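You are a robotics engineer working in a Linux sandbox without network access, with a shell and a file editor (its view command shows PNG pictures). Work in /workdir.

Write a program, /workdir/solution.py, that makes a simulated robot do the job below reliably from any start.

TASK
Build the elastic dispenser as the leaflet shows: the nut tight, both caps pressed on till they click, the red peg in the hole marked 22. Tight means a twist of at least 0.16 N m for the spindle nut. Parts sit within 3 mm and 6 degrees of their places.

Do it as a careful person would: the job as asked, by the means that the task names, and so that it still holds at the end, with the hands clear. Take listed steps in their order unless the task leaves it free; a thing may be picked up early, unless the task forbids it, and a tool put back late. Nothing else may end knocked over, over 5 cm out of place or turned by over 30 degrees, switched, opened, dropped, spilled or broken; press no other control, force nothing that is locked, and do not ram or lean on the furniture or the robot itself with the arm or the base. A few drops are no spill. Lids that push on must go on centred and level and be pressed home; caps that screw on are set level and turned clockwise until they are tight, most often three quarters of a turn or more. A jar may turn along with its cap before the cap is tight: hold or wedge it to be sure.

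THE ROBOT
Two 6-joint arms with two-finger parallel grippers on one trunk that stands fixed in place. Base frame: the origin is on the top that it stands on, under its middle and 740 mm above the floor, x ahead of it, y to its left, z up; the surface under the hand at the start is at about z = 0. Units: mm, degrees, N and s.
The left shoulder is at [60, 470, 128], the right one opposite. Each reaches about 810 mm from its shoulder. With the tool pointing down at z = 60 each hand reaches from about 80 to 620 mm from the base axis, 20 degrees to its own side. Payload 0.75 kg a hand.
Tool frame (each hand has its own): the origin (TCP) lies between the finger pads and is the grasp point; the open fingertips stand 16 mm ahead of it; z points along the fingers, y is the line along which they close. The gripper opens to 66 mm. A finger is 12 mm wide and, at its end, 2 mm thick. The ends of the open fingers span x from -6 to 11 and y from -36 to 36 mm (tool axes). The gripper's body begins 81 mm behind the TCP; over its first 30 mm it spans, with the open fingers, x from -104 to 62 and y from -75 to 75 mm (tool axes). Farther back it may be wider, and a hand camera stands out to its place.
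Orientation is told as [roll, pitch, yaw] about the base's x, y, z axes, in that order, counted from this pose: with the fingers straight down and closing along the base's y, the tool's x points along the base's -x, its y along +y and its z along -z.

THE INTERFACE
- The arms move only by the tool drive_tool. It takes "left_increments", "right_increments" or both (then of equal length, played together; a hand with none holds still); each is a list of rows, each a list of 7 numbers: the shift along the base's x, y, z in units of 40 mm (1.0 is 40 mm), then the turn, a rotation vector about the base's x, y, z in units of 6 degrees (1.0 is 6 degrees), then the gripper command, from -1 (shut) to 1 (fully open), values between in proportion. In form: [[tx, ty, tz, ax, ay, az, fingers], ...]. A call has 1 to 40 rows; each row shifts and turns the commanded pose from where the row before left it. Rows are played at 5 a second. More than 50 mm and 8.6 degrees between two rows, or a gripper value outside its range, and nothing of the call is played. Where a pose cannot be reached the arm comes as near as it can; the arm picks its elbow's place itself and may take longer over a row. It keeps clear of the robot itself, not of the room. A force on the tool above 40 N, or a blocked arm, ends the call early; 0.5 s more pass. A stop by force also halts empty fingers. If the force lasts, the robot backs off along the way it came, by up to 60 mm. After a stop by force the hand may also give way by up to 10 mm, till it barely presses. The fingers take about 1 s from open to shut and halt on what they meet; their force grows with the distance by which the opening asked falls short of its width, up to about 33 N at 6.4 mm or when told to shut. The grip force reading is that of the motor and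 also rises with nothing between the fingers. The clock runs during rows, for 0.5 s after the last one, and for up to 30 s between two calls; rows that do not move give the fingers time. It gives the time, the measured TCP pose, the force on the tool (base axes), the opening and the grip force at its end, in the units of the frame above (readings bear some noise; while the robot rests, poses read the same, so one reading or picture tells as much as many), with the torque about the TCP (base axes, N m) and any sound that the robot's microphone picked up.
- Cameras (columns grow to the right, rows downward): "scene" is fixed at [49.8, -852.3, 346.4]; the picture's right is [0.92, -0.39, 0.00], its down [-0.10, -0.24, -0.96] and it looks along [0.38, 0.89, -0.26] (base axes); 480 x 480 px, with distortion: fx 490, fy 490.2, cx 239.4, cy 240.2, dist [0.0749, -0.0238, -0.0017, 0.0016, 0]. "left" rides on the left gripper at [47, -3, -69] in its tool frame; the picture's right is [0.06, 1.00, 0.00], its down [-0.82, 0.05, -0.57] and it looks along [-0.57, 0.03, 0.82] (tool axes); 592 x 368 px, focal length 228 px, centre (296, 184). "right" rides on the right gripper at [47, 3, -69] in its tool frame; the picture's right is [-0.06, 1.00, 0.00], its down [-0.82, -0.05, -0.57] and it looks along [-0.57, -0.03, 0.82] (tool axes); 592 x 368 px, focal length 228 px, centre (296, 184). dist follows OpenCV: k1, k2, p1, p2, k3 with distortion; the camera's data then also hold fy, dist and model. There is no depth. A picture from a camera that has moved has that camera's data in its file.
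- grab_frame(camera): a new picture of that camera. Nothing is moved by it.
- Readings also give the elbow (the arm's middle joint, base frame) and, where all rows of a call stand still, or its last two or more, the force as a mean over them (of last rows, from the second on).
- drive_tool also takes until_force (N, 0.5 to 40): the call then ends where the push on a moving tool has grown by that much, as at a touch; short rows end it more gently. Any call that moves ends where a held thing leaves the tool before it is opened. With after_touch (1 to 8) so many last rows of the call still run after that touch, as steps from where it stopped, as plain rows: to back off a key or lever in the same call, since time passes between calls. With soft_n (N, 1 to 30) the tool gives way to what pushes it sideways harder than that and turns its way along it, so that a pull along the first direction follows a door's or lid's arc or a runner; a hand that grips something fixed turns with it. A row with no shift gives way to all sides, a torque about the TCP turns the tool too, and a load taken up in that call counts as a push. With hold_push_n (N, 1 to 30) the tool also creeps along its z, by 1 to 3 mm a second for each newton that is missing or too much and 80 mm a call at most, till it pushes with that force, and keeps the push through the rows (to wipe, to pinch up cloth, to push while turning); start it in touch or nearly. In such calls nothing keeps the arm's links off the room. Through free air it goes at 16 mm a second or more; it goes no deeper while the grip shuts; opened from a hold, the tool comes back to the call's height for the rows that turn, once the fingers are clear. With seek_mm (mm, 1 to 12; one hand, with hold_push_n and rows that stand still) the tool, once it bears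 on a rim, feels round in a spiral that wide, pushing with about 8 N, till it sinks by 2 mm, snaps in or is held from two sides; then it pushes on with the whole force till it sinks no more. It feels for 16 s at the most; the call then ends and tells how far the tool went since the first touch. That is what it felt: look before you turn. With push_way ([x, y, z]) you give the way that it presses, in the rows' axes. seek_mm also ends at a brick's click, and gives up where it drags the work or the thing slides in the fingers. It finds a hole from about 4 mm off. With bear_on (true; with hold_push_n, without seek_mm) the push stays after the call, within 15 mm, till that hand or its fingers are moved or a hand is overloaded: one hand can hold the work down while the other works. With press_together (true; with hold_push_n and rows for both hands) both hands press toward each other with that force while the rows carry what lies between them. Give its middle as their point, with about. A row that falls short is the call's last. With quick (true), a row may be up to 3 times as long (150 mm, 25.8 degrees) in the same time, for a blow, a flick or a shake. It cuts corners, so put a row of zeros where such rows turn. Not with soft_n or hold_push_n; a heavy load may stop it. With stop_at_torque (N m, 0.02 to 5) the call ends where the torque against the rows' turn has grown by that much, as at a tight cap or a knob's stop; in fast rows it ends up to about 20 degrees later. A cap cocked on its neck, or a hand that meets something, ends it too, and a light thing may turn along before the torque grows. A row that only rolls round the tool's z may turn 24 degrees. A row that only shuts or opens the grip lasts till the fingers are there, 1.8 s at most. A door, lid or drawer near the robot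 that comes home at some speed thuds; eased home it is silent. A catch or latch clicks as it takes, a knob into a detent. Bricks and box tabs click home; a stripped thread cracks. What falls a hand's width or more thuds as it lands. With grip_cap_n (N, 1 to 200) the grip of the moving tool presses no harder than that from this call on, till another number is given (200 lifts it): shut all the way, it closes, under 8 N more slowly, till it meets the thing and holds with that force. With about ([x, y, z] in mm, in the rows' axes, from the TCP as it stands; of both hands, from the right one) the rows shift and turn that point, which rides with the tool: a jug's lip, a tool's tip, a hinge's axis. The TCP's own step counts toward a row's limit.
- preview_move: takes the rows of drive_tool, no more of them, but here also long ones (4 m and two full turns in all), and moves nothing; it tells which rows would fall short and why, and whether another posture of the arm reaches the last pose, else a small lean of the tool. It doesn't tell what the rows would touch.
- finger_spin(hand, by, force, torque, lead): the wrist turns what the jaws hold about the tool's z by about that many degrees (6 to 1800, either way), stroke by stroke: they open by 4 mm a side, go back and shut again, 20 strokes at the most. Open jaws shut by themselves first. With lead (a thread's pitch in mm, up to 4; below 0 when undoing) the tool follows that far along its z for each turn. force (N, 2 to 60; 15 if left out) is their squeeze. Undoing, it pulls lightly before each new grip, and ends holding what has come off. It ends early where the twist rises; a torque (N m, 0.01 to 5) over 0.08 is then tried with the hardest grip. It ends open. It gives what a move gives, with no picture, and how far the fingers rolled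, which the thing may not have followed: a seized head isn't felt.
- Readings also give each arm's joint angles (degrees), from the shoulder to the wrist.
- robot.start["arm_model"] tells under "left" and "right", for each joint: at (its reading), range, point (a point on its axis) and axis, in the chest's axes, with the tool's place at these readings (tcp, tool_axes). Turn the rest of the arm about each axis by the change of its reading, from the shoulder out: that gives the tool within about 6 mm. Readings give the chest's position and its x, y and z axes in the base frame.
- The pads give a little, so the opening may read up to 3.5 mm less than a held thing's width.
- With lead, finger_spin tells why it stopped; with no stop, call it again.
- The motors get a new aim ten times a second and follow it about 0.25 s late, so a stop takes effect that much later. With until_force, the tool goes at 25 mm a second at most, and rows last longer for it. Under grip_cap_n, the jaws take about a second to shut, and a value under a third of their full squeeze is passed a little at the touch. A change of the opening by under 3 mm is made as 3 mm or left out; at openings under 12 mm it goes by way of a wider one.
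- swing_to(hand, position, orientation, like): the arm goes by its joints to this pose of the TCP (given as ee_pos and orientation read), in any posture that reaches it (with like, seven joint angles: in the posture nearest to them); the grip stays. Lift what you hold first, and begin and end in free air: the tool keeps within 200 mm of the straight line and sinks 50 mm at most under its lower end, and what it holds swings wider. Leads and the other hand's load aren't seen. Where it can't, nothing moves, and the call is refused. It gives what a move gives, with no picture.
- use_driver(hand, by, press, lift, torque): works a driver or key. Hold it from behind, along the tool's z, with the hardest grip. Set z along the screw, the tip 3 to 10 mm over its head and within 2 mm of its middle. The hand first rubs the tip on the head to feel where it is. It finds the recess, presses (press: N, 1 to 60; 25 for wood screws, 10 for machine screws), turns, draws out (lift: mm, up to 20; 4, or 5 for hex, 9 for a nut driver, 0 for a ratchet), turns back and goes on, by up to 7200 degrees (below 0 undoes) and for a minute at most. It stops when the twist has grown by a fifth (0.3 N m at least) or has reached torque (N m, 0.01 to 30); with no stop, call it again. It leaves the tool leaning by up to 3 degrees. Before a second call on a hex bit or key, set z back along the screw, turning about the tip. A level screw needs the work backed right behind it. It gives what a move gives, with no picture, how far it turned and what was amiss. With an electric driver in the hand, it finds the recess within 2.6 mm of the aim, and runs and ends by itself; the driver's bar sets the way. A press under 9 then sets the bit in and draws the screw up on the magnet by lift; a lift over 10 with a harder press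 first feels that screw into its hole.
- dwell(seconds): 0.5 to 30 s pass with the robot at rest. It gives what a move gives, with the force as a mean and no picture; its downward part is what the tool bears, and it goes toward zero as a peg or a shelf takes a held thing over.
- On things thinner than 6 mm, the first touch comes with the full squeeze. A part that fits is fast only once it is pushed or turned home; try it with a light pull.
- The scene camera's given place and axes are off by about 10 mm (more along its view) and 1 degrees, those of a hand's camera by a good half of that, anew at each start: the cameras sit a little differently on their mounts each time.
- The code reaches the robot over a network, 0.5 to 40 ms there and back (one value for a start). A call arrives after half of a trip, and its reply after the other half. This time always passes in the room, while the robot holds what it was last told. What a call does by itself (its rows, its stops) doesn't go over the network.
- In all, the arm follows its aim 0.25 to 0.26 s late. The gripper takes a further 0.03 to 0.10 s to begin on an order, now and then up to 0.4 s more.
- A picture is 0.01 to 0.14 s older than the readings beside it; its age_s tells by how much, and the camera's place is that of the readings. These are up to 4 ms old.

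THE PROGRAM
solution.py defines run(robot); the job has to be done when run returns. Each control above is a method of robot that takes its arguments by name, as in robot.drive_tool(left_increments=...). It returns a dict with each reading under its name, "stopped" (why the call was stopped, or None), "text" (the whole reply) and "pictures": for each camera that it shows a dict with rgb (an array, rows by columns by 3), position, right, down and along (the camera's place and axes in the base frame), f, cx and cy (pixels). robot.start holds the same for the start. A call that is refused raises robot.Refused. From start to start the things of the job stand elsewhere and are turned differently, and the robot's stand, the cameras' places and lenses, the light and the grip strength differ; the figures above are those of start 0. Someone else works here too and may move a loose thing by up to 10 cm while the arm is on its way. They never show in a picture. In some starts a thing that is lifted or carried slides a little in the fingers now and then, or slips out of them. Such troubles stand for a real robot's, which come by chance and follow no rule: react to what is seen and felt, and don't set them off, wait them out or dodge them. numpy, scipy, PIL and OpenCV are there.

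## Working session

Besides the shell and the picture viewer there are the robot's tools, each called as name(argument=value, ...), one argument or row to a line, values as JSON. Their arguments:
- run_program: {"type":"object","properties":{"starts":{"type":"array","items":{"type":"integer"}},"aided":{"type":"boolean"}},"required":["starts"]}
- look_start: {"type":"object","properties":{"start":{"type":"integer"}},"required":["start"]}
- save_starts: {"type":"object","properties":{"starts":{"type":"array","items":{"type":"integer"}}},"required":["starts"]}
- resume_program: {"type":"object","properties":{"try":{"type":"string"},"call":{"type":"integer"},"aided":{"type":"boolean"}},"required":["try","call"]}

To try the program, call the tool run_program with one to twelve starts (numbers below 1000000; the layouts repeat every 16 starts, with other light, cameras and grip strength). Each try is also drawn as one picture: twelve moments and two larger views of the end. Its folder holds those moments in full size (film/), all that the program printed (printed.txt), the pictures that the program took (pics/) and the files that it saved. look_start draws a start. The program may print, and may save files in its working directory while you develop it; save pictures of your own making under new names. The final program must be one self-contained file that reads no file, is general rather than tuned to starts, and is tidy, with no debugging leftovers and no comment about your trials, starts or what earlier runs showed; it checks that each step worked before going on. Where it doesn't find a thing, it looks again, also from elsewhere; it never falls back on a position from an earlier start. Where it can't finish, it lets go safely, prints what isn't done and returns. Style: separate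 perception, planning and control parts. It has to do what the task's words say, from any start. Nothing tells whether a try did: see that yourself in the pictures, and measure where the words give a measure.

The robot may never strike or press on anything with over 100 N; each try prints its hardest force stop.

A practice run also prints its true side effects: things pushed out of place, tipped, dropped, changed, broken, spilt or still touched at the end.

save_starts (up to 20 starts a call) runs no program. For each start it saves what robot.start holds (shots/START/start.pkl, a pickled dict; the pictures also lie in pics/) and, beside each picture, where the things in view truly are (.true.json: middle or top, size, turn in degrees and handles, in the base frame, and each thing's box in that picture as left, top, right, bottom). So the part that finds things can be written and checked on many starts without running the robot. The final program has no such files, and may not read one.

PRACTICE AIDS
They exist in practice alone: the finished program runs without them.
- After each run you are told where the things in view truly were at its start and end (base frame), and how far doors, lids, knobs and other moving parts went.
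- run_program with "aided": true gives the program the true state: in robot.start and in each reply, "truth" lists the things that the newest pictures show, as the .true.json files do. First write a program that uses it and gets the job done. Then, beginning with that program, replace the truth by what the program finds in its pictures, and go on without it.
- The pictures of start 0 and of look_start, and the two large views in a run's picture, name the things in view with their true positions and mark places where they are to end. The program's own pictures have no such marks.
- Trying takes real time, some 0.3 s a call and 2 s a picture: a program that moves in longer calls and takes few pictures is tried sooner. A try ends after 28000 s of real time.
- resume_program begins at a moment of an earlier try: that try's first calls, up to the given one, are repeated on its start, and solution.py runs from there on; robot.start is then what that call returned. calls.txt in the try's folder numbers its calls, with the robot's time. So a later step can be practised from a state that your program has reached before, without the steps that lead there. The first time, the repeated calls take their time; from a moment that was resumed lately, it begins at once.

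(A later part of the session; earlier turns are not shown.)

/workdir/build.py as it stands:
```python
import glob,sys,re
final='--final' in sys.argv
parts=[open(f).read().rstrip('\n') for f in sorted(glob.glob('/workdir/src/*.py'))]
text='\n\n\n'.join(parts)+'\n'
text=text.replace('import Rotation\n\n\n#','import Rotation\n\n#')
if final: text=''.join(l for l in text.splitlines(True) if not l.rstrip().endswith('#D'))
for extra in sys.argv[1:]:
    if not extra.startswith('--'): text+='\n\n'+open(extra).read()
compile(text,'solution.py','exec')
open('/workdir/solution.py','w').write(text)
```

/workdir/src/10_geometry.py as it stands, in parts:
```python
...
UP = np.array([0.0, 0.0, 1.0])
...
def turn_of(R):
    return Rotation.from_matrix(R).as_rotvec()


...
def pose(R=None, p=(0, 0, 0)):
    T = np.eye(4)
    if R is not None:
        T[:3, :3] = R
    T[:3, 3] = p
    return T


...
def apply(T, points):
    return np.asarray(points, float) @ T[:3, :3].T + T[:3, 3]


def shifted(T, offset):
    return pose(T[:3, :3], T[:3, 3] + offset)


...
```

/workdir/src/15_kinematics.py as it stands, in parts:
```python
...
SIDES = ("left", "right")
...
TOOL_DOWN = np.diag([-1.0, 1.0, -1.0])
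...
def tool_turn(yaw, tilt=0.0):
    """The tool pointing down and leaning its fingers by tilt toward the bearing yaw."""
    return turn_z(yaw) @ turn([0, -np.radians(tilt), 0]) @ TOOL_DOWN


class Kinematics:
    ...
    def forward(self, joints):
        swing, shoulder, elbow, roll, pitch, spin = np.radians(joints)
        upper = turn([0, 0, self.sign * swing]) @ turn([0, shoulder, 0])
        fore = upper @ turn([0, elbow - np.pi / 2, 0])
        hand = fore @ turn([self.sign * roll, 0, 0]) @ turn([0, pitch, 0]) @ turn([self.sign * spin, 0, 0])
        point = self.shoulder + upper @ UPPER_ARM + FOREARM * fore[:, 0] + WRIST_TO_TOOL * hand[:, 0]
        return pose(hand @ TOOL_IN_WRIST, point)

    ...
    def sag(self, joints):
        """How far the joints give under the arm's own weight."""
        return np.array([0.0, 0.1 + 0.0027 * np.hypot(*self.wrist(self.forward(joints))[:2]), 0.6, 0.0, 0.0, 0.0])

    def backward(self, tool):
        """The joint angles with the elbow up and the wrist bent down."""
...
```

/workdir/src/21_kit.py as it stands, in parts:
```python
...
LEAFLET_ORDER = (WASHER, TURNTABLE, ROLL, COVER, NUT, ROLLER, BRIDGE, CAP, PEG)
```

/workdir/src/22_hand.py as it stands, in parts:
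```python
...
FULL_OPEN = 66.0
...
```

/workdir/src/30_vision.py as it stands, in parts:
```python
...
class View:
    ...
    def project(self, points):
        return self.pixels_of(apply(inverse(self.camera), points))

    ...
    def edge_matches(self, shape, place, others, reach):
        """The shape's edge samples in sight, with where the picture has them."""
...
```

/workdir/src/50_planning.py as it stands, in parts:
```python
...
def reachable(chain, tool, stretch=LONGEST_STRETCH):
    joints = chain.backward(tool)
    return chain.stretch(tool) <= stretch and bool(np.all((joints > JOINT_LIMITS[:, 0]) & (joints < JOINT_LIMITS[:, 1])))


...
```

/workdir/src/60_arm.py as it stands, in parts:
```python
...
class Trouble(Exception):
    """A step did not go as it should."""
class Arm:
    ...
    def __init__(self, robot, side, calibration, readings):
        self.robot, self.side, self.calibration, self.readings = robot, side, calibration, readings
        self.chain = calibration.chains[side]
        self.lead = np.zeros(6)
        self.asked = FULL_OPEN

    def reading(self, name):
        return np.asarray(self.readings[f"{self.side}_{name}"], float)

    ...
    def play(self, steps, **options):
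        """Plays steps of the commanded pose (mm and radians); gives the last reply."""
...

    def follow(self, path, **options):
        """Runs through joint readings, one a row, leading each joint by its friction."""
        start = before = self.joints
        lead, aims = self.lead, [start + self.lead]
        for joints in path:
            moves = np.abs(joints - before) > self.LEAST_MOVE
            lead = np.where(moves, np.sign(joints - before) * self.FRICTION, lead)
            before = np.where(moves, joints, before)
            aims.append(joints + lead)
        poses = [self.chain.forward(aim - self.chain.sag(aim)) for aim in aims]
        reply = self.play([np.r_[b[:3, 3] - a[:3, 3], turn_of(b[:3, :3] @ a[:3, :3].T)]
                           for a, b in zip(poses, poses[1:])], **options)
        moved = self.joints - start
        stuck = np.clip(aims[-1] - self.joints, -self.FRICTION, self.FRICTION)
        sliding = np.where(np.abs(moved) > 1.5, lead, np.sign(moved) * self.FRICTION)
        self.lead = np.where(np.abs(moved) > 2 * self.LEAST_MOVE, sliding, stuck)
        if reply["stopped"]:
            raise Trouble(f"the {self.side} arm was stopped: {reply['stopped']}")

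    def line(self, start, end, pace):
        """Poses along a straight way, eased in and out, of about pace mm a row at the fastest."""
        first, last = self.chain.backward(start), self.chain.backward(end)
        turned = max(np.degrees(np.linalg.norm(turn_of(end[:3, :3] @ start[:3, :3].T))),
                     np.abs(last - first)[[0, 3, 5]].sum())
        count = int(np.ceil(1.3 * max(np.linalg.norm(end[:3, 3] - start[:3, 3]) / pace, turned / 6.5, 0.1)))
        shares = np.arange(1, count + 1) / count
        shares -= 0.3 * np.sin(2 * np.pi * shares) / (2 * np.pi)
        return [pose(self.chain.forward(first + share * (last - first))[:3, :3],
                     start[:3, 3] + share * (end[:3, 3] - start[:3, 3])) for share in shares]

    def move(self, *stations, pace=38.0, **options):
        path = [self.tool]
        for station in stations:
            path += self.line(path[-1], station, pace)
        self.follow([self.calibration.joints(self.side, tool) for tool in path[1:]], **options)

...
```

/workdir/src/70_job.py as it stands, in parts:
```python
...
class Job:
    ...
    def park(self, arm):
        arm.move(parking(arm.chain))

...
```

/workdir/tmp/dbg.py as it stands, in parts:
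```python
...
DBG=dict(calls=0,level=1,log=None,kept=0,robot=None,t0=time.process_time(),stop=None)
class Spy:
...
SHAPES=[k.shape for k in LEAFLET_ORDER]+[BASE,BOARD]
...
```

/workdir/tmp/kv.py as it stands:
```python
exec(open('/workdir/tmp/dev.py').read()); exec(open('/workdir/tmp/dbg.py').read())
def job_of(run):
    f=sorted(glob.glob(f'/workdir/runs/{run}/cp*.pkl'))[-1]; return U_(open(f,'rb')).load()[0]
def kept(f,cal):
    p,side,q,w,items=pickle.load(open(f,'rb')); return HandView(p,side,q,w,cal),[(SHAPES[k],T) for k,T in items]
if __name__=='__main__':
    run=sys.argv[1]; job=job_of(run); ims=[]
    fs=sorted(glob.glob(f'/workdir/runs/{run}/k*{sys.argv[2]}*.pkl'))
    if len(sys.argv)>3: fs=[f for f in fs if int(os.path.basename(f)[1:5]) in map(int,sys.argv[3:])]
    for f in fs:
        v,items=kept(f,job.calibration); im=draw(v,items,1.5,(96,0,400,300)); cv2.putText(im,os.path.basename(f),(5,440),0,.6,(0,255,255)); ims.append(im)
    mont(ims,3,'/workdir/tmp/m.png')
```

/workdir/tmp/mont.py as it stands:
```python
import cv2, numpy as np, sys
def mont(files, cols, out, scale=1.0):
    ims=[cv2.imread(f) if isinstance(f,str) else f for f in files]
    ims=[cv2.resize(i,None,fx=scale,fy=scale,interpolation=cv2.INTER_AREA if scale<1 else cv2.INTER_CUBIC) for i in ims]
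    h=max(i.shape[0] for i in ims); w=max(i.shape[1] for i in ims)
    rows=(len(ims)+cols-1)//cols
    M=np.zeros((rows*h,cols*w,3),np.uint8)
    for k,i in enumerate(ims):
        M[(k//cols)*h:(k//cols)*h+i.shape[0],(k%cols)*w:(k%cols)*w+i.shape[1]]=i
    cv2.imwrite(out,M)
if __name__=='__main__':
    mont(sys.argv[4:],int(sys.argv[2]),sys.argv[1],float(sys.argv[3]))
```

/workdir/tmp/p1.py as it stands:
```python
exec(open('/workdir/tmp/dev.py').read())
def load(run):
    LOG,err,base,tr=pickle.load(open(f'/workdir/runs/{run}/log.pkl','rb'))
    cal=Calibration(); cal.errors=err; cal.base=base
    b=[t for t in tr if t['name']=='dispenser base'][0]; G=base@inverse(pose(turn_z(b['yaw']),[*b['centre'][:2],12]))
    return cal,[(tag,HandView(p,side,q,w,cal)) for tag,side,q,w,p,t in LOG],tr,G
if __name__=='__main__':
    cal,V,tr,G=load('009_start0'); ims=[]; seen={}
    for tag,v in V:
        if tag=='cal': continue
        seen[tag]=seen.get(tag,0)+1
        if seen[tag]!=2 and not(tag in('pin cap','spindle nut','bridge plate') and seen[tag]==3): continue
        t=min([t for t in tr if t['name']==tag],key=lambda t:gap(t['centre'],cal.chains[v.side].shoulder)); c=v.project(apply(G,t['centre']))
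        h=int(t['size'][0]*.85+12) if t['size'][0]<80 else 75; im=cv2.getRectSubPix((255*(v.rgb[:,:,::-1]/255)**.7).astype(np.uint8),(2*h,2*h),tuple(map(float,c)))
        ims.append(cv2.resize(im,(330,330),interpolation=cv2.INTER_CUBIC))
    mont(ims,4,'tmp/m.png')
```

```bash
cd /workdir && cat tmp/dev.py; ls runs/021_start0 | head -30; head -c 700 runs/016_start0/calls.txt; echo; tail -c 900 runs/016_start0/calls.txt; cat runs/021_start0/printed.txt | tail; python - <<'E'
import pickle,glob
for f in sorted(glob.glob('shots/*/start.pkl'))[:20]:
    s=pickle.load(open(f,'rb')); print(f,s['left_ee_pos'],s['left_orientation'],s['right_ee_pos'],s['right_orientation'])
print(s.keys())
E
```

```text
import glob,pickle,sys,json,os,time
sys.path.insert(0,'/workdir/tmp')
from mont import mont
for _f in sorted(glob.glob('/workdir/src/*.py')): exec(compile(open(_f).read(),_f,'exec'))
np.set_printoptions(precision=2,suppress=True,linewidth=170)
def camT(p): 
    U,_,V=np.linalg.svd(np.c_[p['right'],p['down'],p['along']]); return pose(U@V,p['position'])
def draw(view,items,scale=2,crop=None,gam=0.7):
    im=(255*(view.rgb[:,:,::-1]/255.)**gam).astype(np.uint8); im=im.copy(); im[view.free==0]//=2
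    x0,y0=0,0
    if crop: x0,y0,w,h=[int(v) for v in crop]; x0=int(np.clip(x0,0,592-w)); y0=int(np.clip(y0,0,368-h)); im=im[y0:y0+h,x0:x0+w]
    im=cv2.resize(im,None,fx=scale,fy=scale,interpolation=cv2.INTER_CUBIC)
    for k,(sh,T) in enumerate(items):
        m=view.edge_matches(sh,T,[o for j,o in enumerate(items) if j!=k],1.5)
        if m is None: continue
        px=view.project(apply(T,m.points)); ok=(m.trust>0.15)&(np.linalg.norm(px-m.pixels,axis=1)<1)
        for q,o in zip(px,ok): cv2.circle(im,tuple(np.round(((q-[x0,y0]+.5)*scale-.5)*16).astype(int)),14,(255,0,255) if o else (0,0,255),-1,cv2.LINE_AA,4)
    return im
def recal(run):
    LOG,err,base,tr=pickle.load(open(f'/workdir/runs/{run}/log.pkl','rb'))
    cal=Calibration(); ok=[]
    for s in ('right','left'):
        ok.append(cal.learn([HandView(p,side,q,w,cal) for tag,side,q,w,p,t in LOG if tag=='cal' and side==s]))
    return cal,ok,LOG,tr
calls.txt
dbg.txt
film
film.png
k0274_nut.pkl
k0281_nut.pkl
k0288_nut.pkl
k0295_nut.pkl
k0302_nut.pkl
k0309_nut.pkl
k0316_nut.pkl
k0340_nut.pkl
k0349_nut.pkl
pics
printed.txt
solution.py
1 3.4 s drive_tool
2 4.8 s drive_tool
3 4.8 s grab_frame
4 11.3 s drive_tool
5 11.3 s grab_frame
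6 18.7 s drive_tool
7 18.7 s grab_frame
8 22.5 s drive_tool
9 22.5 s grab_frame
10 29.5 s drive_tool
11 29.6 s grab_frame
12 37.2 s drive_tool
13 37.2 s grab_frame
14 53.3 s drive_tool
15 53.4 s grab_frame
16 55.7 s drive_tool
17 55.8 s grab_frame
18 57.3 s drive_tool
19 57.4 s grab_frame
20 59.9 s drive_tool
21 60.0 s grab_frame
22 63.0 s drive_tool
23 63.0 s grab_frame
24 65.6 s drive_tool
25 65.6 s grab_frame
26 68.8 s drive_tool
27 72.9 s drive_tool
28 73.0 s grab_frame
29 78.0 s drive_tool
30 78.0 s grab_frame
31 85.4 s drive_tool
32 85.5 s grab_frame
33 89.2 s drive_tool
34 89.3 s grab_fram
ol
231 424.8 s drive_tool
232 425.8 s drive_tool
233 426.7 s drive_tool
234 427.6 s drive_tool
235 428.6 s drive_tool
236 429.5 s drive_tool
237 430.9 s drive_tool
238 432.4 s drive_tool
239 434.2 s drive_tool
240 438.6 s drive_tool
241 438.6 s grab_frame
242 442.2 s drive_tool
243 442.3 s grab_frame
244 448.6 s drive_tool
245 452.8 s drive_tool
246 453.7 s drive_tool
247 453.8 s grab_frame
248 454.8 s drive_tool
249 455.7 s drive_tool
250 456.7 s drive_tool
251 457.6 s drive_tool
252 458.6 s drive_tool
253 460.1 s drive_tool
254 461.4 s drive_tool
255 465.0 s drive_tool
256 466.0 s drive_tool
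257 466.0 s grab_frame
258 467.1 s drive_tool
259 468.0 s drive_tool
260 469.0 s drive_tool
261 469.9 s drive_tool
262 470.8 s drive_tool
263 471.8 s drive_tool
264 472.7 s drive_tool
265 473.7 s drive_tool
266 474.6 s drive_tool
267 475.5 s drive_tool
268 476.5 s drive_tool
269 477.4 s drive_tool
shots/0/start.pkl [310.5, 169.4, 234.5] [0.9, 0.7, -0.2] [334.7, -108.4, 233.5] [-0.8, 0.8, 0.6]
shots/1/start.pkl [321.5, 147.4, 233.6] [1.0, 0.8, -0.3] [331.0, -119.6, 233.0] [-1.0, 0.9, 0.5]
shots/10/start.pkl [341.8, 87.2, 233.1] [1.0, 0.8, -0.3] [356.7, -216.7, 234.3] [-0.8, 0.9, 0.3]
shots/11/start.pkl [350.2, 43.3, 231.6] [1.1, 0.8, -0.4] [309.6, -168.0, 234.5] [-0.8, 0.9, 0.4]
shots/12/start.pkl [334.5, 112.8, 233.2] [1.0, 0.8, -0.2] [316.6, -155.0, 233.7] [-1.0, 0.9, 0.3]
shots/13/start.pkl [338.1, 99.0, 233.5] [1.0, 0.8, -0.4] [308.1, -171.5, 234.1] [-0.9, 0.9, 0.4]
shots/14/start.pkl [328.1, 131.4, 233.4] [1.0, 0.8, -0.3] [332.9, -112.8, 234.1] [-0.8, 0.6, 0.4]
shots/15/start.pkl [284.8, 49.4, 265.9] [1.1, 0.6, -0.4] [313.1, -278.0, 330.7] [-0.7, 0.7, 0.2]
shots/2/start.pkl [336.0, 107.9, 234.2] [1.0, 0.8, -0.4] [311.8, -164.0, 235.2] [-0.9, 0.8, 0.3]
shots/3/start.pkl [357.5, 395.0, 288.5] [0.3, 1.0, 0.0] [286.3, -20.0, 232.2] [-1.2, 0.7, 0.5]
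shots/4/start.pkl [307.1, 175.4, 235.1] [0.9, 0.8, -0.2] [346.7, -57.3, 232.9] [-1.1, 0.9, 0.5]
shots/5/start.pkl [286.3, 30.7, 232.6] [1.2, 0.6, -0.4] [337.9, -245.2, 234.9] [-0.6, 0.9, 0.3]
shots/6/start.pkl [330.2, 126.3, 276.4] [0.9, 0.8, -0.3] [329.3, -125.0, 233.3] [-1.0, 0.8, 0.4]
shots/7/start.pkl [318.7, 153.1, 234.9] [1.0, 0.8, -0.3] [334.5, -110.3, 234.7] [-0.8, 0.7, 0.5]
shots/8/start.pkl [335.8, 109.2, 233.3] [1.1, 0.6, -0.2] [332.8, -116.4, 233.8] [-1.0, 0.5, 0.4]
shots/9/start.pkl [336.8, 106.4, 234.4] [1.0, 0.7, -0.3] [332.4, -114.7, 234.7] [-0.9, 0.6, 0.5]
dict_keys(['stopped', 'text', 'clock', 'left_ee_pos', 'left_orientation', 'left_contact_force', 'left_wrist_torque', 'left_width', 'left_finger_force', 'left_joint angles', 'left_elbow', 'right_ee_pos', 'right_orientation', 'right_contact_force', 'right_wrist_torque', 'right_width', 'right_finger_force', 'right_joint angles', 'right_elbow', 'chest position', 'chest axes', 'pictures', 'arm_model'])
```

```bash
cd /workdir && cp -r src tmp/src_v1 && python - <<'E'
s=open('src/60_arm.py').read()
a=s.index('    def follow(self'); b=s.index('    def line(self')
new='''    def follow(self, path, **options):
        """Runs through joint readings, one a row, leading each joint by its friction."""
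        start = before = self.joints
        bias = self.chain.backward(self.command) - (start + self.lead - self.chain.sag(start))
        lead, driven, commands = self.lead, np.zeros(6, bool), [self.command]
        for joints in path:
            moves = np.abs(joints - before) > self.LEAST_MOVE
            lead, driven = np.where(moves, np.sign(joints - before) * self.FRICTION, lead), driven | moves
            before = np.where(moves, joints, before)
            commands.append(self.chain.forward(joints + lead - self.chain.sag(joints) + bias))
        reply = self.play([np.r_[b[:3, 3] - a[:3, 3], turn_of(b[:3, :3] @ a[:3, :3].T)]
                           for a, b in zip(commands, commands[1:])], **options)
        self.command, moved = commands[-1], self.joints - start
        slid = driven & ((np.abs(moved) > 1.5) | (moved * np.sign(lead) > 2 * self.LEAST_MOVE))
        self.lead = np.where(slid, lead, np.clip(path[-1] + lead - self.joints, -self.FRICTION, self.FRICTION))
        if reply["stopped"]:
            self.lead = np.minimum(self.chain.sag(self.joints), self.FRICTION)
            self.command = self.chain.forward(self.joints + self.lead - self.chain.sag(self.joints))
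            raise Trouble(f"the {self.side} arm was stopped: {reply['stopped']}")

'''
s=s[:a]+new+s[b:]
s=s.replace('''        self.asked = FULL_OPEN

    def reading''','''        self.asked = FULL_OPEN
        self.command = pose(TOOL_DOWN, self.chain.forward(self.joints - self.chain.sag(self.joints))[:3, 3])

    def reading''')
open('src/60_arm.py','w').write(s)
E
cat > tmp/id1.py <<'E'
def run(robot):
    DBG['robot']=robot=Spy(robot); job=Job(robot); L=[]
    rng=np.random.default_rng(1)
    def log(a,tag): L.append((a.side,tag,a.command.copy(),a.joints,a.lead.copy(),a.reading('contact_force'),a.reading('wrist_torque'),a.reading('joint angles')))
    def roll(a,deg,**o):
        n=int(np.ceil(abs(deg)/20)); q=a.joints
        a.follow([q+np.eye(6)[5]*a.chain.sign*deg*(k+1)/n for k in range(n)],**o)
    job.park(job.arms['right'])
    for side in ('left','right'):
        a=job.arms[side]; s=-a.chain.sign
        for k in range(14):
            while True:
                T=pose(tool_turn(rng.uniform(-180,180),rng.uniform(0,35)),(rng.uniform(200,440),s*rng.uniform(-30,330),rng.uniform(150,200)))
                if reachable(a.chain,T): break
            a.move(T); log(a,'big')
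            q=a.joints; a.follow([q+rng.choice([-1,1],6)*1.0]); log(a,'jog')
        if side=='left':
            T=pose(tool_turn(0,0),(370,110,130)); a.move(shifted(T,20*UP)); a.move(T,pace=5); log(a,'at')
            for k in range(3):
                roll(a,-140-a.chain.sign*a.joints[5]); log(a,'roll')
                for j in range(3): roll(a,100); log(a,'roll')
            for dz in (-3,-3,-3,3,3,-4,4,-4,4,-2,2,-1,-1,1,1):
                a.move(shifted(a.tool,dz*UP),pace=4); log(a,f'z{dz}')
        job.park(a)
    pickle.dump(L,open('L.pkl','wb'))
E
python build.py tmp/dbg.py tmp/id1.py
```

```text
(no output)
```

run_program(
  starts=[0,17,34],
  aided=true,
)

```text
start 0: the program ran to its end; ended at 265 s after 95 calls; force stops 0; side effects: none; picture: runs/022_start0/film.png
truly, at the start (base frame, mm): dispenser base middle [354.0, 21.0, 49.0], turned -90.0 degrees; brake washer middle [494.0, 156.0, 23.0], turned -90.0 degrees; reel turntable middle [203.0, 261.0, 33.0], turned 77.0 degrees; elastic roll middle [498.0, 324.0, 29.0], turned -114.0 degrees; reel cover middle [456.0, -335.0, 22.0], turned 14.0 degrees; guide roller middle [486.0, -175.0, 24.0], turned -4.0 degrees; guide roller middle [426.0, 208.0, 24.0], turned -87.0 degrees; guide roller middle [478.0, -132.0, 24.0], turned -94.0 degrees; bridge plate middle [255.0, -233.0, 27.0], turned -90.0 degrees; length peg middle [529.0, 70.0, 30.0], turned -141.0 degrees; spindle nut middle [378.0, -206.0, 20.0], turned -179.0 degrees; pin cap middle [312.0, -338.0, 21.0], turned 111.0 degrees; pin cap middle [320.0, -242.0, 21.0], turned -32.0 degrees; dispenser kit board middle [479.0, 21.0, 14.0], turned -90.0 degrees; red scrunchie middle [360.0, 464.0, 14.0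], its own corners [[337.0, 480.0, 14.0], [340.0, 444.0, 13.0], [384.0, 446.0, 13.0], [383.0, 480.0, 14.0]], 71% lying open; dispenser leaflet middle [662.0, 20.0, 145.0], turned -90.0 degrees
truly, at the end (base frame, mm): dispenser base middle [354.0, 21.0, 49.0], turned -90.0 degrees; brake washer middle [494.0, 156.0, 23.0], turned -90.0 degrees; reel turntable middle [203.0, 261.0, 33.0], turned 77.0 degrees; elastic roll middle [498.0, 324.0, 29.0], turned -114.0 degrees; reel cover middle [456.0, -335.0, 22.0], turned 14.0 degrees; guide roller middle [486.0, -175.0, 24.0], turned -4.0 degrees; guide roller middle [426.0, 208.0, 24.0], turned -87.0 degrees; guide roller middle [478.0, -132.0, 24.0], turned -94.0 degrees; bridge plate middle [255.0, -233.0, 27.0], turned -90.0 degrees; length peg middle [529.0, 70.0, 30.0], turned -141.0 degrees; spindle nut middle [378.0, -206.0, 20.0], turned -179.0 degrees; pin cap middle [312.0, -338.0, 21.0], turned 111.0 degrees; pin cap middle [320.0, -242.0, 21.0], turned -32.0 degrees; teal scrunchie middle [235.0, -408.0, 14.0], its own corners [[222.0, -383.0, 15.0], [211.0, -425.0, 13.0], [255.0, -428.0, 13.0], [248.0, -382.0, 14.0]], 71% lying open; brown hair claw middle [235.0, -492.0, 19.0], turned -82.0 degrees; small dish middle [235.0, -450.0, 5.0], turned -90.0 degrees

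start 17: the program ran to its end; ended at 263 s after 95 calls; force stops 0; side effects: none; picture: runs/022_start17/film.png
truly, at the start (base frame, mm): dispenser base middle [360.0, 30.0, 49.0], turned -90.0 degrees; brake washer middle [500.0, 165.0, 23.0], turned -90.0 degrees; reel turntable middle [279.0, 351.0, 33.0], turned 108.0 degrees; elastic roll middle [472.0, 273.0, 29.0], turned -7.0 degrees; reel cover middle [460.0, -206.0, 22.0], turned 8.0 degrees; guide roller middle [493.0, -65.0, 24.0], turned -23.0 degrees; guide roller middle [517.0, -115.0, 24.0], turned -6.0 degrees; guide roller middle [500.0, -21.0, 24.0], turned -90.0 degrees; bridge plate middle [263.0, -225.0, 27.0], turned -90.0 degrees; length peg middle [462.0, 65.0, 30.0], turned 77.0 degrees; spindle nut middle [355.0, -170.0, 20.0], turned -90.0 degrees; pin cap middle [374.0, -302.0, 21.0], turned 61.0 degrees; pin cap middle [371.0, -365.0, 9.0], turned 57.0 degrees; dispenser kit board middle [485.0, 30.0, 14.0], turned -90.0 degrees; teal scrunchie middle [235.0, -408.0, 14.0], its own corners [[222.0, -383.0, 15.0], [211.0, -425.0, 13.0], [255.0, -428.0, 13.0], [248.0, -382.0, 14.0]], 71% lying open; red scrunchie middle [360.0, 464.0, 14.0], its own corners [[337.0, 480.0, 14.0], [340.0, 444.0, 13.0], [384.0, 446.0, 13.0], [383.0, 480.0, 14.0]], 71% lying open
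truly, at the end (base frame, mm): dispenser base middle [360.0, 30.0, 49.0], turned -90.0 degrees; brake washer middle [500.0, 165.0, 23.0], turned -90.0 degrees; reel turntable middle [279.0, 351.0, 33.0], turned 108.0 degrees; elastic roll middle [472.0, 273.0, 29.0], turned -7.0 degrees; reel cover middle [460.0, -206.0, 22.0], turned 8.0 degrees; guide roller middle [493.0, -65.0, 24.0], turned -23.0 degrees; guide roller middle [517.0, -115.0, 24.0], turned -6.0 degrees; guide roller middle [500.0, -21.0, 24.0], turned -90.0 degrees; bridge plate middle [263.0, -225.0, 27.0], turned -90.0 degrees; length peg middle [462.0, 65.0, 30.0], turned 77.0 degrees; spindle nut middle [355.0, -170.0, 20.0], turned -90.0 degrees; pin cap middle [374.0, -302.0, 21.0], turned 61.0 degrees; pin cap middle [371.0, -365.0, 9.0], turned 57.0 degrees; teal scrunchie middle [235.0, -408.0, 14.0], its own corners [[222.0, -383.0, 15.0], [211.0, -425.0, 13.0], [255.0, -428.0, 13.0], [248.0, -382.0, 14.0]], 71% lying open; brown hair claw middle [235.0, -492.0, 19.0], turned -82.0 degrees; small dish middle [235.0, -450.0, 5.0], turned -90.0 degrees

start 34: the program ran to its end; ended at 264 s after 95 calls; force stops 0; side effects: none; picture: runs/022_start34/film.png
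truly, at the start (base frame, mm): dispenser base middle [352.0, -3.0, 49.0], turned -88.0 degrees; brake washer middle [500.0, 115.0, 23.0], turned -90.0 degrees; reel turntable middle [286.0, 284.0, 33.0], turned -73.0 degrees; elastic roll middle [484.0, 290.0, 29.0], turned 161.0 degrees; reel cover middle [457.0, -320.0, 22.0], turned -74.0 degrees; guide roller middle [508.0, 24.0, 24.0], turned 83.0 degrees; guide roller middle [510.0, -27.0, 24.0], turned 31.0 degrees; guide roller middle [461.0, -95.0, 24.0], turned -70.0 degrees; bridge plate middle [263.0, -275.0, 27.0], turned -90.0 degrees; length peg middle [463.0, -213.0, 30.0], turned 12.0 degrees; spindle nut middle [330.0, -279.0, 20.0], turned 76.0 degrees; pin cap middle [364.0, -347.0, 21.0], turned 119.0 degrees; pin cap middle [328.0, -403.0, 9.0], turned 119.0 degrees; dispenser kit board middle [485.0, -20.0, 14.0], turned -90.0 degrees; dispenser leaflet middle [669.0, -20.0, 145.0], turned -90.0 degrees; teal scrunchie middle [235.0, -458.0, 14.0], its own corners [[222.0, -433.0, 15.0], [211.0, -475.0, 13.0], [255.0, -478.0, 13.0], [248.0, -432.0, 14.0]], 71% lying open
truly, at the end (base frame, mm): dispenser base middle [352.0, -3.0, 49.0], turned -88.0 degrees; brake washer middle [500.0, 115.0, 23.0], turned -90.0 degrees; reel turntable middle [286.0, 284.0, 33.0], turned -73.0 degrees; elastic roll middle [484.0, 290.0, 29.0], turned 161.0 degrees; reel cover middle [457.0, -320.0, 22.0], turned -74.0 degrees; guide roller middle [508.0, 24.0, 24.0], turned 83.0 degrees; guide roller middle [510.0, -27.0, 24.0], turned 31.0 degrees; guide roller middle [461.0, -95.0, 24.0], turned -70.0 degrees; bridge plate middle [263.0, -275.0, 27.0], turned -90.0 degrees; length peg middle [463.0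, -213.0, 30.0], turned 12.0 degrees; spindle nut middle [330.0, -279.0, 20.0], turned 76.0 degrees; pin cap middle [364.0, -347.0, 21.0], turned 119.0 degrees; pin cap middle [328.0, -403.0, 9.0], turned 119.0 degrees; teal scrunchie middle [235.0, -458.0, 14.0], its own corners [[222.0, -433.0, 15.0], [211.0, -475.0, 13.0], [255.0, -478.0, 13.0], [248.0, -432.0, 14.0]], 71% lying open; small dish middle [235.0, -500.0, 5.0], turned -90.0 degrees; brown hair claw middle [235.0, -542.0, 19.0], turned -82.0 degrees
```

```bash
cd /workdir && export OMP_NUM_THREADS=1 OPENBLAS_NUM_THREADS=1 && cat > tmp/id1a.py <<'E'
exec(open('/workdir/tmp/dev.py').read())
def jac(ch,q):
    T=ch.forward(q); J=[]
    for k in range(6):
        U=ch.forward(q+1e-3*np.eye(6)[k]); J.append(np.r_[(U[:3,3]-T[:3,3])/1000,turn_of(U[:3,:3]@T[:3,:3].T)]/np.radians(1e-3))
    return np.array(J).T
for n in (0,17,34):
    L=pickle.load(open(f'runs/022_start{n}/L.pkl','rb'))
    for side in SIDES:
        ch=Kinematics(side); R=[l for l in L if l[0]==side and l[1] in('big','jog')]
        D=np.array([ch.backward(l[2])-l[3] for l in R]); S=np.array([np.sign(l[4]) for l in R]); Q=np.array([l[3] for l in R])
        tau=np.array([jac(ch,l[3]).T@np.r_[l[5],l[6]] for l in R]); sag=np.array([ch.sag(q) for q in Q])
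        fr=[];res=[];off=[];K=[];kr=[]
        for k in range(6):
            A=np.c_[S[:,k],np.ones(len(R))]; x=np.linalg.lstsq(A,D[:,k]+sag[:,k],rcond=None)[0]; fr.append(x[0]); off.append(x[1]); res.append(np.std(A@x-D[:,k]-sag[:,k]))
            A=np.c_[D[:,k]+sag[:,k],np.ones(len(R))]; x=np.linalg.lstsq(A,tau[:,k],rcond=None)[0]; K.append(x[0]); kr.append(np.std(A@x-tau[:,k]))
        print(n,side,'fr',np.round(fr,2),'off',np.round(off,2),'res',np.round(res,2),'K Nm/deg',np.round(K,2),np.round(kr,2))
    ch=Kinematics('left'); R=[l for l in L if l[1] not in('big','jog')]; P=[ch.forward(l[3])[:3,3] for l in R]
    print(' '.join(f"{l[1]}{(p-P[0]).round(1)}" for l,p in zip(R,P) if l[1]=='roll'))
    print(' '.join(f"{l[1]}:{p[2]-o[2]:.1f}" for l,p,o in zip(R[1:],P[1:],P) if l[1]!='roll'))
E
python tmp/id1a.py
```

```text
0 left fr [0.35 0.62 0.47 0.23 0.22 0.26] off [ 0.14  0.22 -0.49  0.02  0.64  0.42] res [0.19 0.24 0.32 0.19 0.26 0.32] K Nm/deg [ 0.13 -0.01 -1.22  0.02  0.22 -0.05] [0.24 0.29 0.52 0.13 0.54 0.03]
0 right fr [0.27 0.68 0.49 0.28 0.06 0.29] off [-0.03  0.08 -0.46  0.04  0.66  0.5 ] res [0.13 0.26 0.4  0.21 0.36 0.29] K Nm/deg [ 0.15 -0.1  -0.96 -0.02  0.47 -0.05] [0.32 0.32 0.5  0.15 0.54 0.03]
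roll[-0.3  0.1 -2.7] roll[-0.6  0.4 -2.8] roll[-0.4  0.9 -3.1] roll[-0.6  1.4 -3.7] roll[-0.3  1.8 -4.8] roll[ 0.   1.1 -4.9] roll[-0.3  1.4 -4.7] roll[ 0.2  1.5 -4.5] roll[-0.3  1.3 -4.2] roll[-0.2  1.5 -4.2] roll[-0.2  1.5 -4.7] roll[ 0.   1.6 -4.7]
z-3:-5.7 z-3:-1.5 z-3:-2.0 z3:2.8 z3:2.7 z-4:-6.2 z4:4.5 z-4:-5.8 z4:7.7 z-2:-3.8 z2:1.9 z-1:-0.4 z-1:-1.2 z1:1.3 z1:1.5
17 left fr [0.34 0.58 0.62 0.18 0.06 0.45] off [-0.13  0.21 -0.46  0.01  0.51  0.08] res [0.15 0.16 0.32 0.17 0.26 0.28] K Nm/deg [-0.02 -0.03 -1.14  0.04  0.19 -0.06] [0.18 0.4  0.41 0.15 0.54 0.03]
17 right fr [0.36 0.65 0.55 0.28 0.02 0.32] off [-0.02  0.02 -0.46  0.01  0.69  0.41] res [0.12 0.27 0.35 0.23 0.26 0.31] K Nm/deg [-0.13  0.05 -1.17  0.06  1.24 -0.05] [0.28 0.38 0.51 0.13 0.51 0.03]
roll[-0.9  0.2 -1.8] roll[-1.4 -0.2 -2.7] roll[-1.8  0.2 -2.9] roll[-1.4 -1.1 -3.4] roll[-1.6 -0.9 -4.5] roll[-2.1 -0.7 -4.7] roll[-2.8  0.6 -4.8] roll[-2.4 -0.3 -4.8] roll[-2.9 -0.5 -4.9] roll[-3.  -0.6 -5.3] roll[-3.4 -0.4 -5.7] roll[-2.9 -0.3 -5.6]
z-3:-3.9 z-3:-1.9 z-3:-2.9 z3:-0.1 z3:2.8 z-4:-2.3 z4:2.0 z-4:-2.4 z4:4.9 z-2:0.2 z2:2.8 z-1:-2.0 z-1:-1.5 z1:2.3 z1:0.4
34 left fr [0.34 0.67 0.61 0.18 0.23 0.35] off [ 0.07  0.15 -0.72 -0.02  0.86  0.43] res [0.17 0.28 0.42 0.2  0.3  0.29] K Nm/deg [-0.17  0.01 -1.01  0.18  0.44 -0.05] [0.26 0.33 0.45 0.12 0.51 0.03]
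34 right fr [0.28 0.58 0.41 0.25 0.04 0.29] off [-0.1  -0.01 -0.09  0.02  0.43  0.23] res [0.2  0.25 0.38 0.16 0.28 0.24] K Nm/deg [-0.18 -0.1  -1.03 -0.06  0.21 -0.05] [0.19 0.34 0.62 0.13 0.59 0.04]
roll[-0.6  1.7 -2. ] roll[-0.9  0.4 -3. ] roll[-1.7  1.3 -3.4] roll[-0.7  0.8 -3.8] roll[-0.2  1.1 -4.2] roll[-0.4  0.3 -4.7] roll[-1.8  1.4 -4.7] roll[-0.3  1.5 -4.4] roll[-1.3  1.4 -5.9] roll[-1.6  1.7 -5.9] roll[-2.1  2.  -6. ] roll[-1.4  2.1 -6. ]
z-3:-3.9 z-3:-2.6 z-3:-3.1 z3:3.5 z3:3.4 z-4:-6.1 z4:5.0 z-4:-5.0 z4:4.0 z-2:-1.0 z2:1.3 z-1:-0.1 z-1:-0.0 z1:1.2 z1:1.8
```

```bash
cd /workdir && grep -v "lower" runs/016_start0/dbg.txt | cut -c1-170 | head -70; cat tmp/b2.py
```

```text
51 == brake washer  clock 138.3 cpu 0
56 inspect washer[491 160  25]t1m1.05
56 plan left final True tilt 1 cost 1.9
59 above washer[491 159  23]t1m1.04 moved [ 0.2 -0.5 -1.5] arm [ 1.3 -0.4 23.1]
63 at grasp [0.5 0.4 0.2]
64 width 33.0 force 30.4
68 sight held s0.62 n64 d[-1.3][-0.5  0.1  0.9] base s0.98 n196 d[ 0.7 -0.7  0.9]
68 hover [-1.2  0.1 76.5] lean 1.6
68 == hover brake washer  clock 167.1 cpu 5
75 entered True [-0.  -0.1 52.4] F[ 1. -0.  1.]
84 down True [ 0.4 -0.9  0.5] F[ 3. -4.  6.]
86 == turntable  clock 184.8 cpu 6
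91 inspect turntable[198 261  34]t0m1.05
91 plan left final True tilt 0 cost 1.0
94 above turntable[198 262  33]t0m1.05 moved [ 0.4  0.4 -1.4] arm [ 0.8 -0.3 32.3]
100 at grasp [ 1.  0. -0.]
101 width 21.0 force 33.1
105 sight held s0.87 n124 d[-0.1][ 0.2  0.5 -0.1] base s0.97 n147 d[ 0.5 -0.8  0.1]
105 hover [ 0.7  1.7 66.2] lean 0.7
105 == hover turntable  clock 215.1 cpu 10
111 entered True [ 0.8 -0.2 46.6] F[0. 0. 0.]
121 down False [ 0.6 -0.5  1. ] F[-0.  1. 13.]
123 == elastic roll  clock 233.9 cpu 10
128 inspect roll[492 327  31]t0m1.01
128 plan left final True tilt 8 cost 1.6
131 above roll[492 328  32]t0m0.91 moved [-0.6  0.8  0.1] arm [ 0.6  0.4 30.5]
137 at grasp [-0.3  0.6 -1.2]
138 width 33.0 force 32.6
142 sight held s0.70 n133 d[-0.4][-1.3  0.2 -1. ] base s0.99 n177 d[ 0.4 -0.5  0.5]
142 hover [-0.   0.4 53.6] lean 0.7
142 == hover elastic roll  clock 263.6 cpu 15
145 entered True [ 0.4  0.1 43.5] F[ 0. -0.  1.]
155 down False [ 1.1 -0.8  1.3] F[-1.  1.  9.]
157 == reel cover  clock 279.4 cpu 16
163 inspect cover[ 465 -328   22]t1m1.04
163 plan right final False tilt 1 cost 5.3
166 above cover[ 465 -328   21]t1m0.96 moved [ 0.2 -0.2 -1.1] arm [ 0.4  1.2 25. ]
171 at grasp [ 0.1 -0.5 -0.5]
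172 width 46.7 force 31.9
186 inspect cover[212  12  23]t1m1.05
186 plan left final True tilt 1 cost 1.0
190 above cover[212  13  21]t0m1.00 moved [ 0.5  1.  -1.9] arm [-0.1  0.  23.8]
195 at grasp [-0.6  0.4 -1. ]
196 width 46.4 force 32.5
200 sight held s0.72 n183 d[-0.6][-2.3  0.3 -1.1] base s1.00 n92 d[0.5 0.  0.5]
200 hover [-0.  -2.2 49.8] lean 0.6
200 == hover reel cover  clock 367.2 cpu 37
206 entered True [ 0.8 -0.2 30.7] F[1. 0. 0.]
211 down True [-1.1 -0.1  0.4] F[-0. -0.  5.]
213 == spindle nut  clock 380.7 cpu 38
219 inspect nut[ 382 -201   20]t3m1.08
219 plan right final False tilt 3 cost 4.2
222 above nut[ 382 -201   20]t3m1.05 moved [ 0.1 -0.2 -0.3] arm [-0.1 -0.4 24.6]
227 at grasp [-0.3  0.1 -1.2]
228 width 40.6 force 32.8
243 inspect nut[236   2  21]t2m1.02
243 plan left final True tilt 2 cost 0.6
247 above nut[236   3  20]t2m0.85 moved [ 0.3  0.5 -1.5] arm [ 2.1 -2.  25.9]
252 at grasp [-0.1  0.5 -1.9]
253 width 39.5 force 32.3
257 sight held s0.80 n91 d[-0.9][ 0.1  0.2 -0.7] base s1.00 n179 d[ 0.5 -0.9  0.7]
257 hover [-0.5  0.9 28.8] lean 1.4
257 == hover spindle nut  clock 466.0 cpu 60
269 entered False [ 0.6 -0.7  6.4] F[-5.  5. 22.]
269 == nut on  clock 477.4 cpu 60
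__name__='x'
exec(open('/workdir/tmp/p1.py').read())
NM=dict(zip([k.name for k in LEAFLET_ORDER],('brake washer','reel turntable','elastic roll','reel cover','spindle nut','guide roller','bridge plate','pin cap','length peg')))
for run in sys.argv[1:]:
    cal,V,tr,G=load(run); views=[v for t,v in V if t=='survey']
    b=[t for t in tr if t['name']=='dispenser kit board'][0]; B=G@pose(turn_z(b['yaw']+90),[*b['centre'][:2],0])
    for s in SIDES: cal.greys[s]=board_colour([v for v in views if v.side==s],B)
    for t,v in V: v.locate(cal)
    print('\n'+run)
    for kind in LEAFLET_ORDER:
        t0=time.time()
        true=[apply(G,t['centre']) for t in tr if t['name']==NM[kind.name]]
        F=find_parts(kind,views,within_work_area(B,GRID),len(kind.seats),(12,22) if kind in (WASHER,BRIDGE) else (12,0))
        print(' ',kind.name[-6:],round(time.time()-t0,1),' | '.join(f"d{min(gap(p.middle,t) for t in true):.0f} m{p.merit:.2f} z{p.place[2,3]:.0f} t{p.lean:.0f}" for p in F),end=';')
```

```bash
cd /workdir && export OMP_NUM_THREADS=1 OPENBLAS_NUM_THREADS=1 && cp src/60_arm.py /tmp/60_new.py && python tmp/kv.py 016_start0 sight; cat tmp/mont.py
```

```text
import cv2, numpy as np, sys
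def mont(files, cols, out, scale=1.0):
    ims=[cv2.imread(f) if isinstance(f,str) else f for f in files]
    ims=[cv2.resize(i,None,fx=scale,fy=scale,interpolation=cv2.INTER_AREA if scale<1 else cv2.INTER_CUBIC) for i in ims]
    h=max(i.shape[0] for i in ims); w=max(i.shape[1] for i in ims)
    rows=(len(ims)+cols-1)//cols
    M=np.zeros((rows*h,cols*w,3),np.uint8)
    for k,i in enumerate(ims):
        M[(k//cols)*h:(k//cols)*h+i.shape[0],(k%cols)*w:(k%cols)*w+i.shape[1]]=i
    cv2.imwrite(out,M)
if __name__=='__main__':
    mont(sys.argv[4:],int(sys.argv[2]),sys.argv[1],float(sys.argv[3]))
```

View /workdir/tmp/m.png

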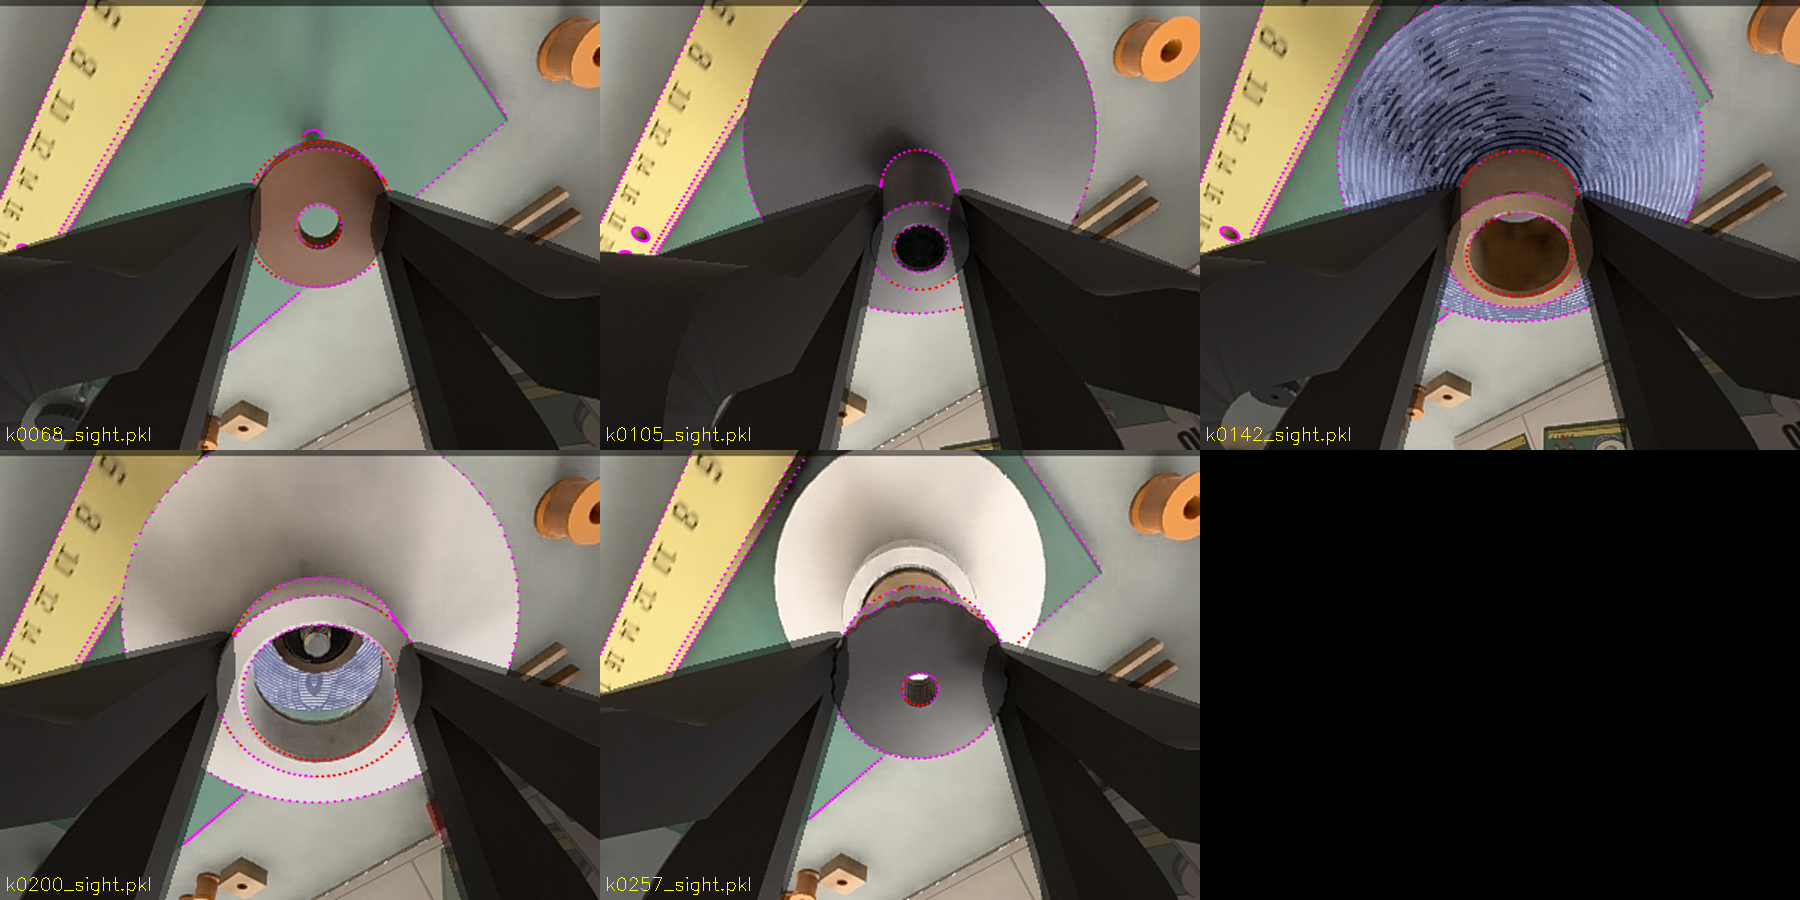

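```bash
cd /workdir && export OMP_NUM_THREADS=1 OPENBLAS_NUM_THREADS=1 && cat > tmp/rf.py <<'E'
__name__='x'
exec(open('/workdir/tmp/kv.py').read())
def groups(v,sh,T):
    m=v.edge_matches(sh,T,[],3)
    px=v.project(apply(T,m.points)); e=((m.pixels-px)*m.normals).sum(1)*np.linalg.norm(apply(T,m.points)-v.camera[:3,3],axis=1)/v.focal*.97
    key=[(round(np.hypot(*p[:2]),1),round(p[2],1)) for p in m.points]; out=[]
    for k in sorted(set(key)):
        i=np.array([x==k for x in key])&(m.trust>.15)
        if i.sum()>5: out.append(f"r{k[0]} z{k[1]}: {np.median(e[i]):.2f}±{np.std(e[i]):.2f} n{i.sum()}")
    return '; '.join(out)
for run in sys.argv[1:]:
  job=job_of(run)
  for f in sorted(glob.glob(f'/workdir/runs/{run}/k*sight*.pkl')):
    v,items=kept(f,job.calibration); sh,T=items[0]; print(LEAFLET_ORDER[SHAPES.index(sh)].name[-6:],groups(v,sh,T))
E
python tmp/rf.py 016_start0
```

```text
washer r5.8 z6.0: 0.39±0.61 n13; r19.0 z0.0: 0.16±0.56 n25; r19.0 z6.0: -0.09±0.43 n50
ntable r5.9 z41.0: 0.06±0.19 n24; r10.9 z3.0: -0.07±0.32 n19; r10.9 z41.0: -0.24±0.23 n24; r52.0 z3.0: 0.00±0.09 n54
c roll r12.0 z34.0: 0.12±0.55 n48; r16.5 z13.0: 0.45±0.09 n24; r16.5 z34.0: 0.04±0.16 n42; r47.0 z13.0: -0.04±0.10 n72
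 cover r18.0 z20.0: 0.05±0.46 n67; r23.8 z3.0: 0.25±0.11 n30; r23.8 z20.0: -0.00±0.20 n50; r52.0 z3.0: 0.00±0.14 n65
le nut r4.2 z16.0: -0.12±0.37 n24; r20.6 z6.0: -0.01±0.35 n25; r20.6 z16.0: -0.00±0.24 n57
```

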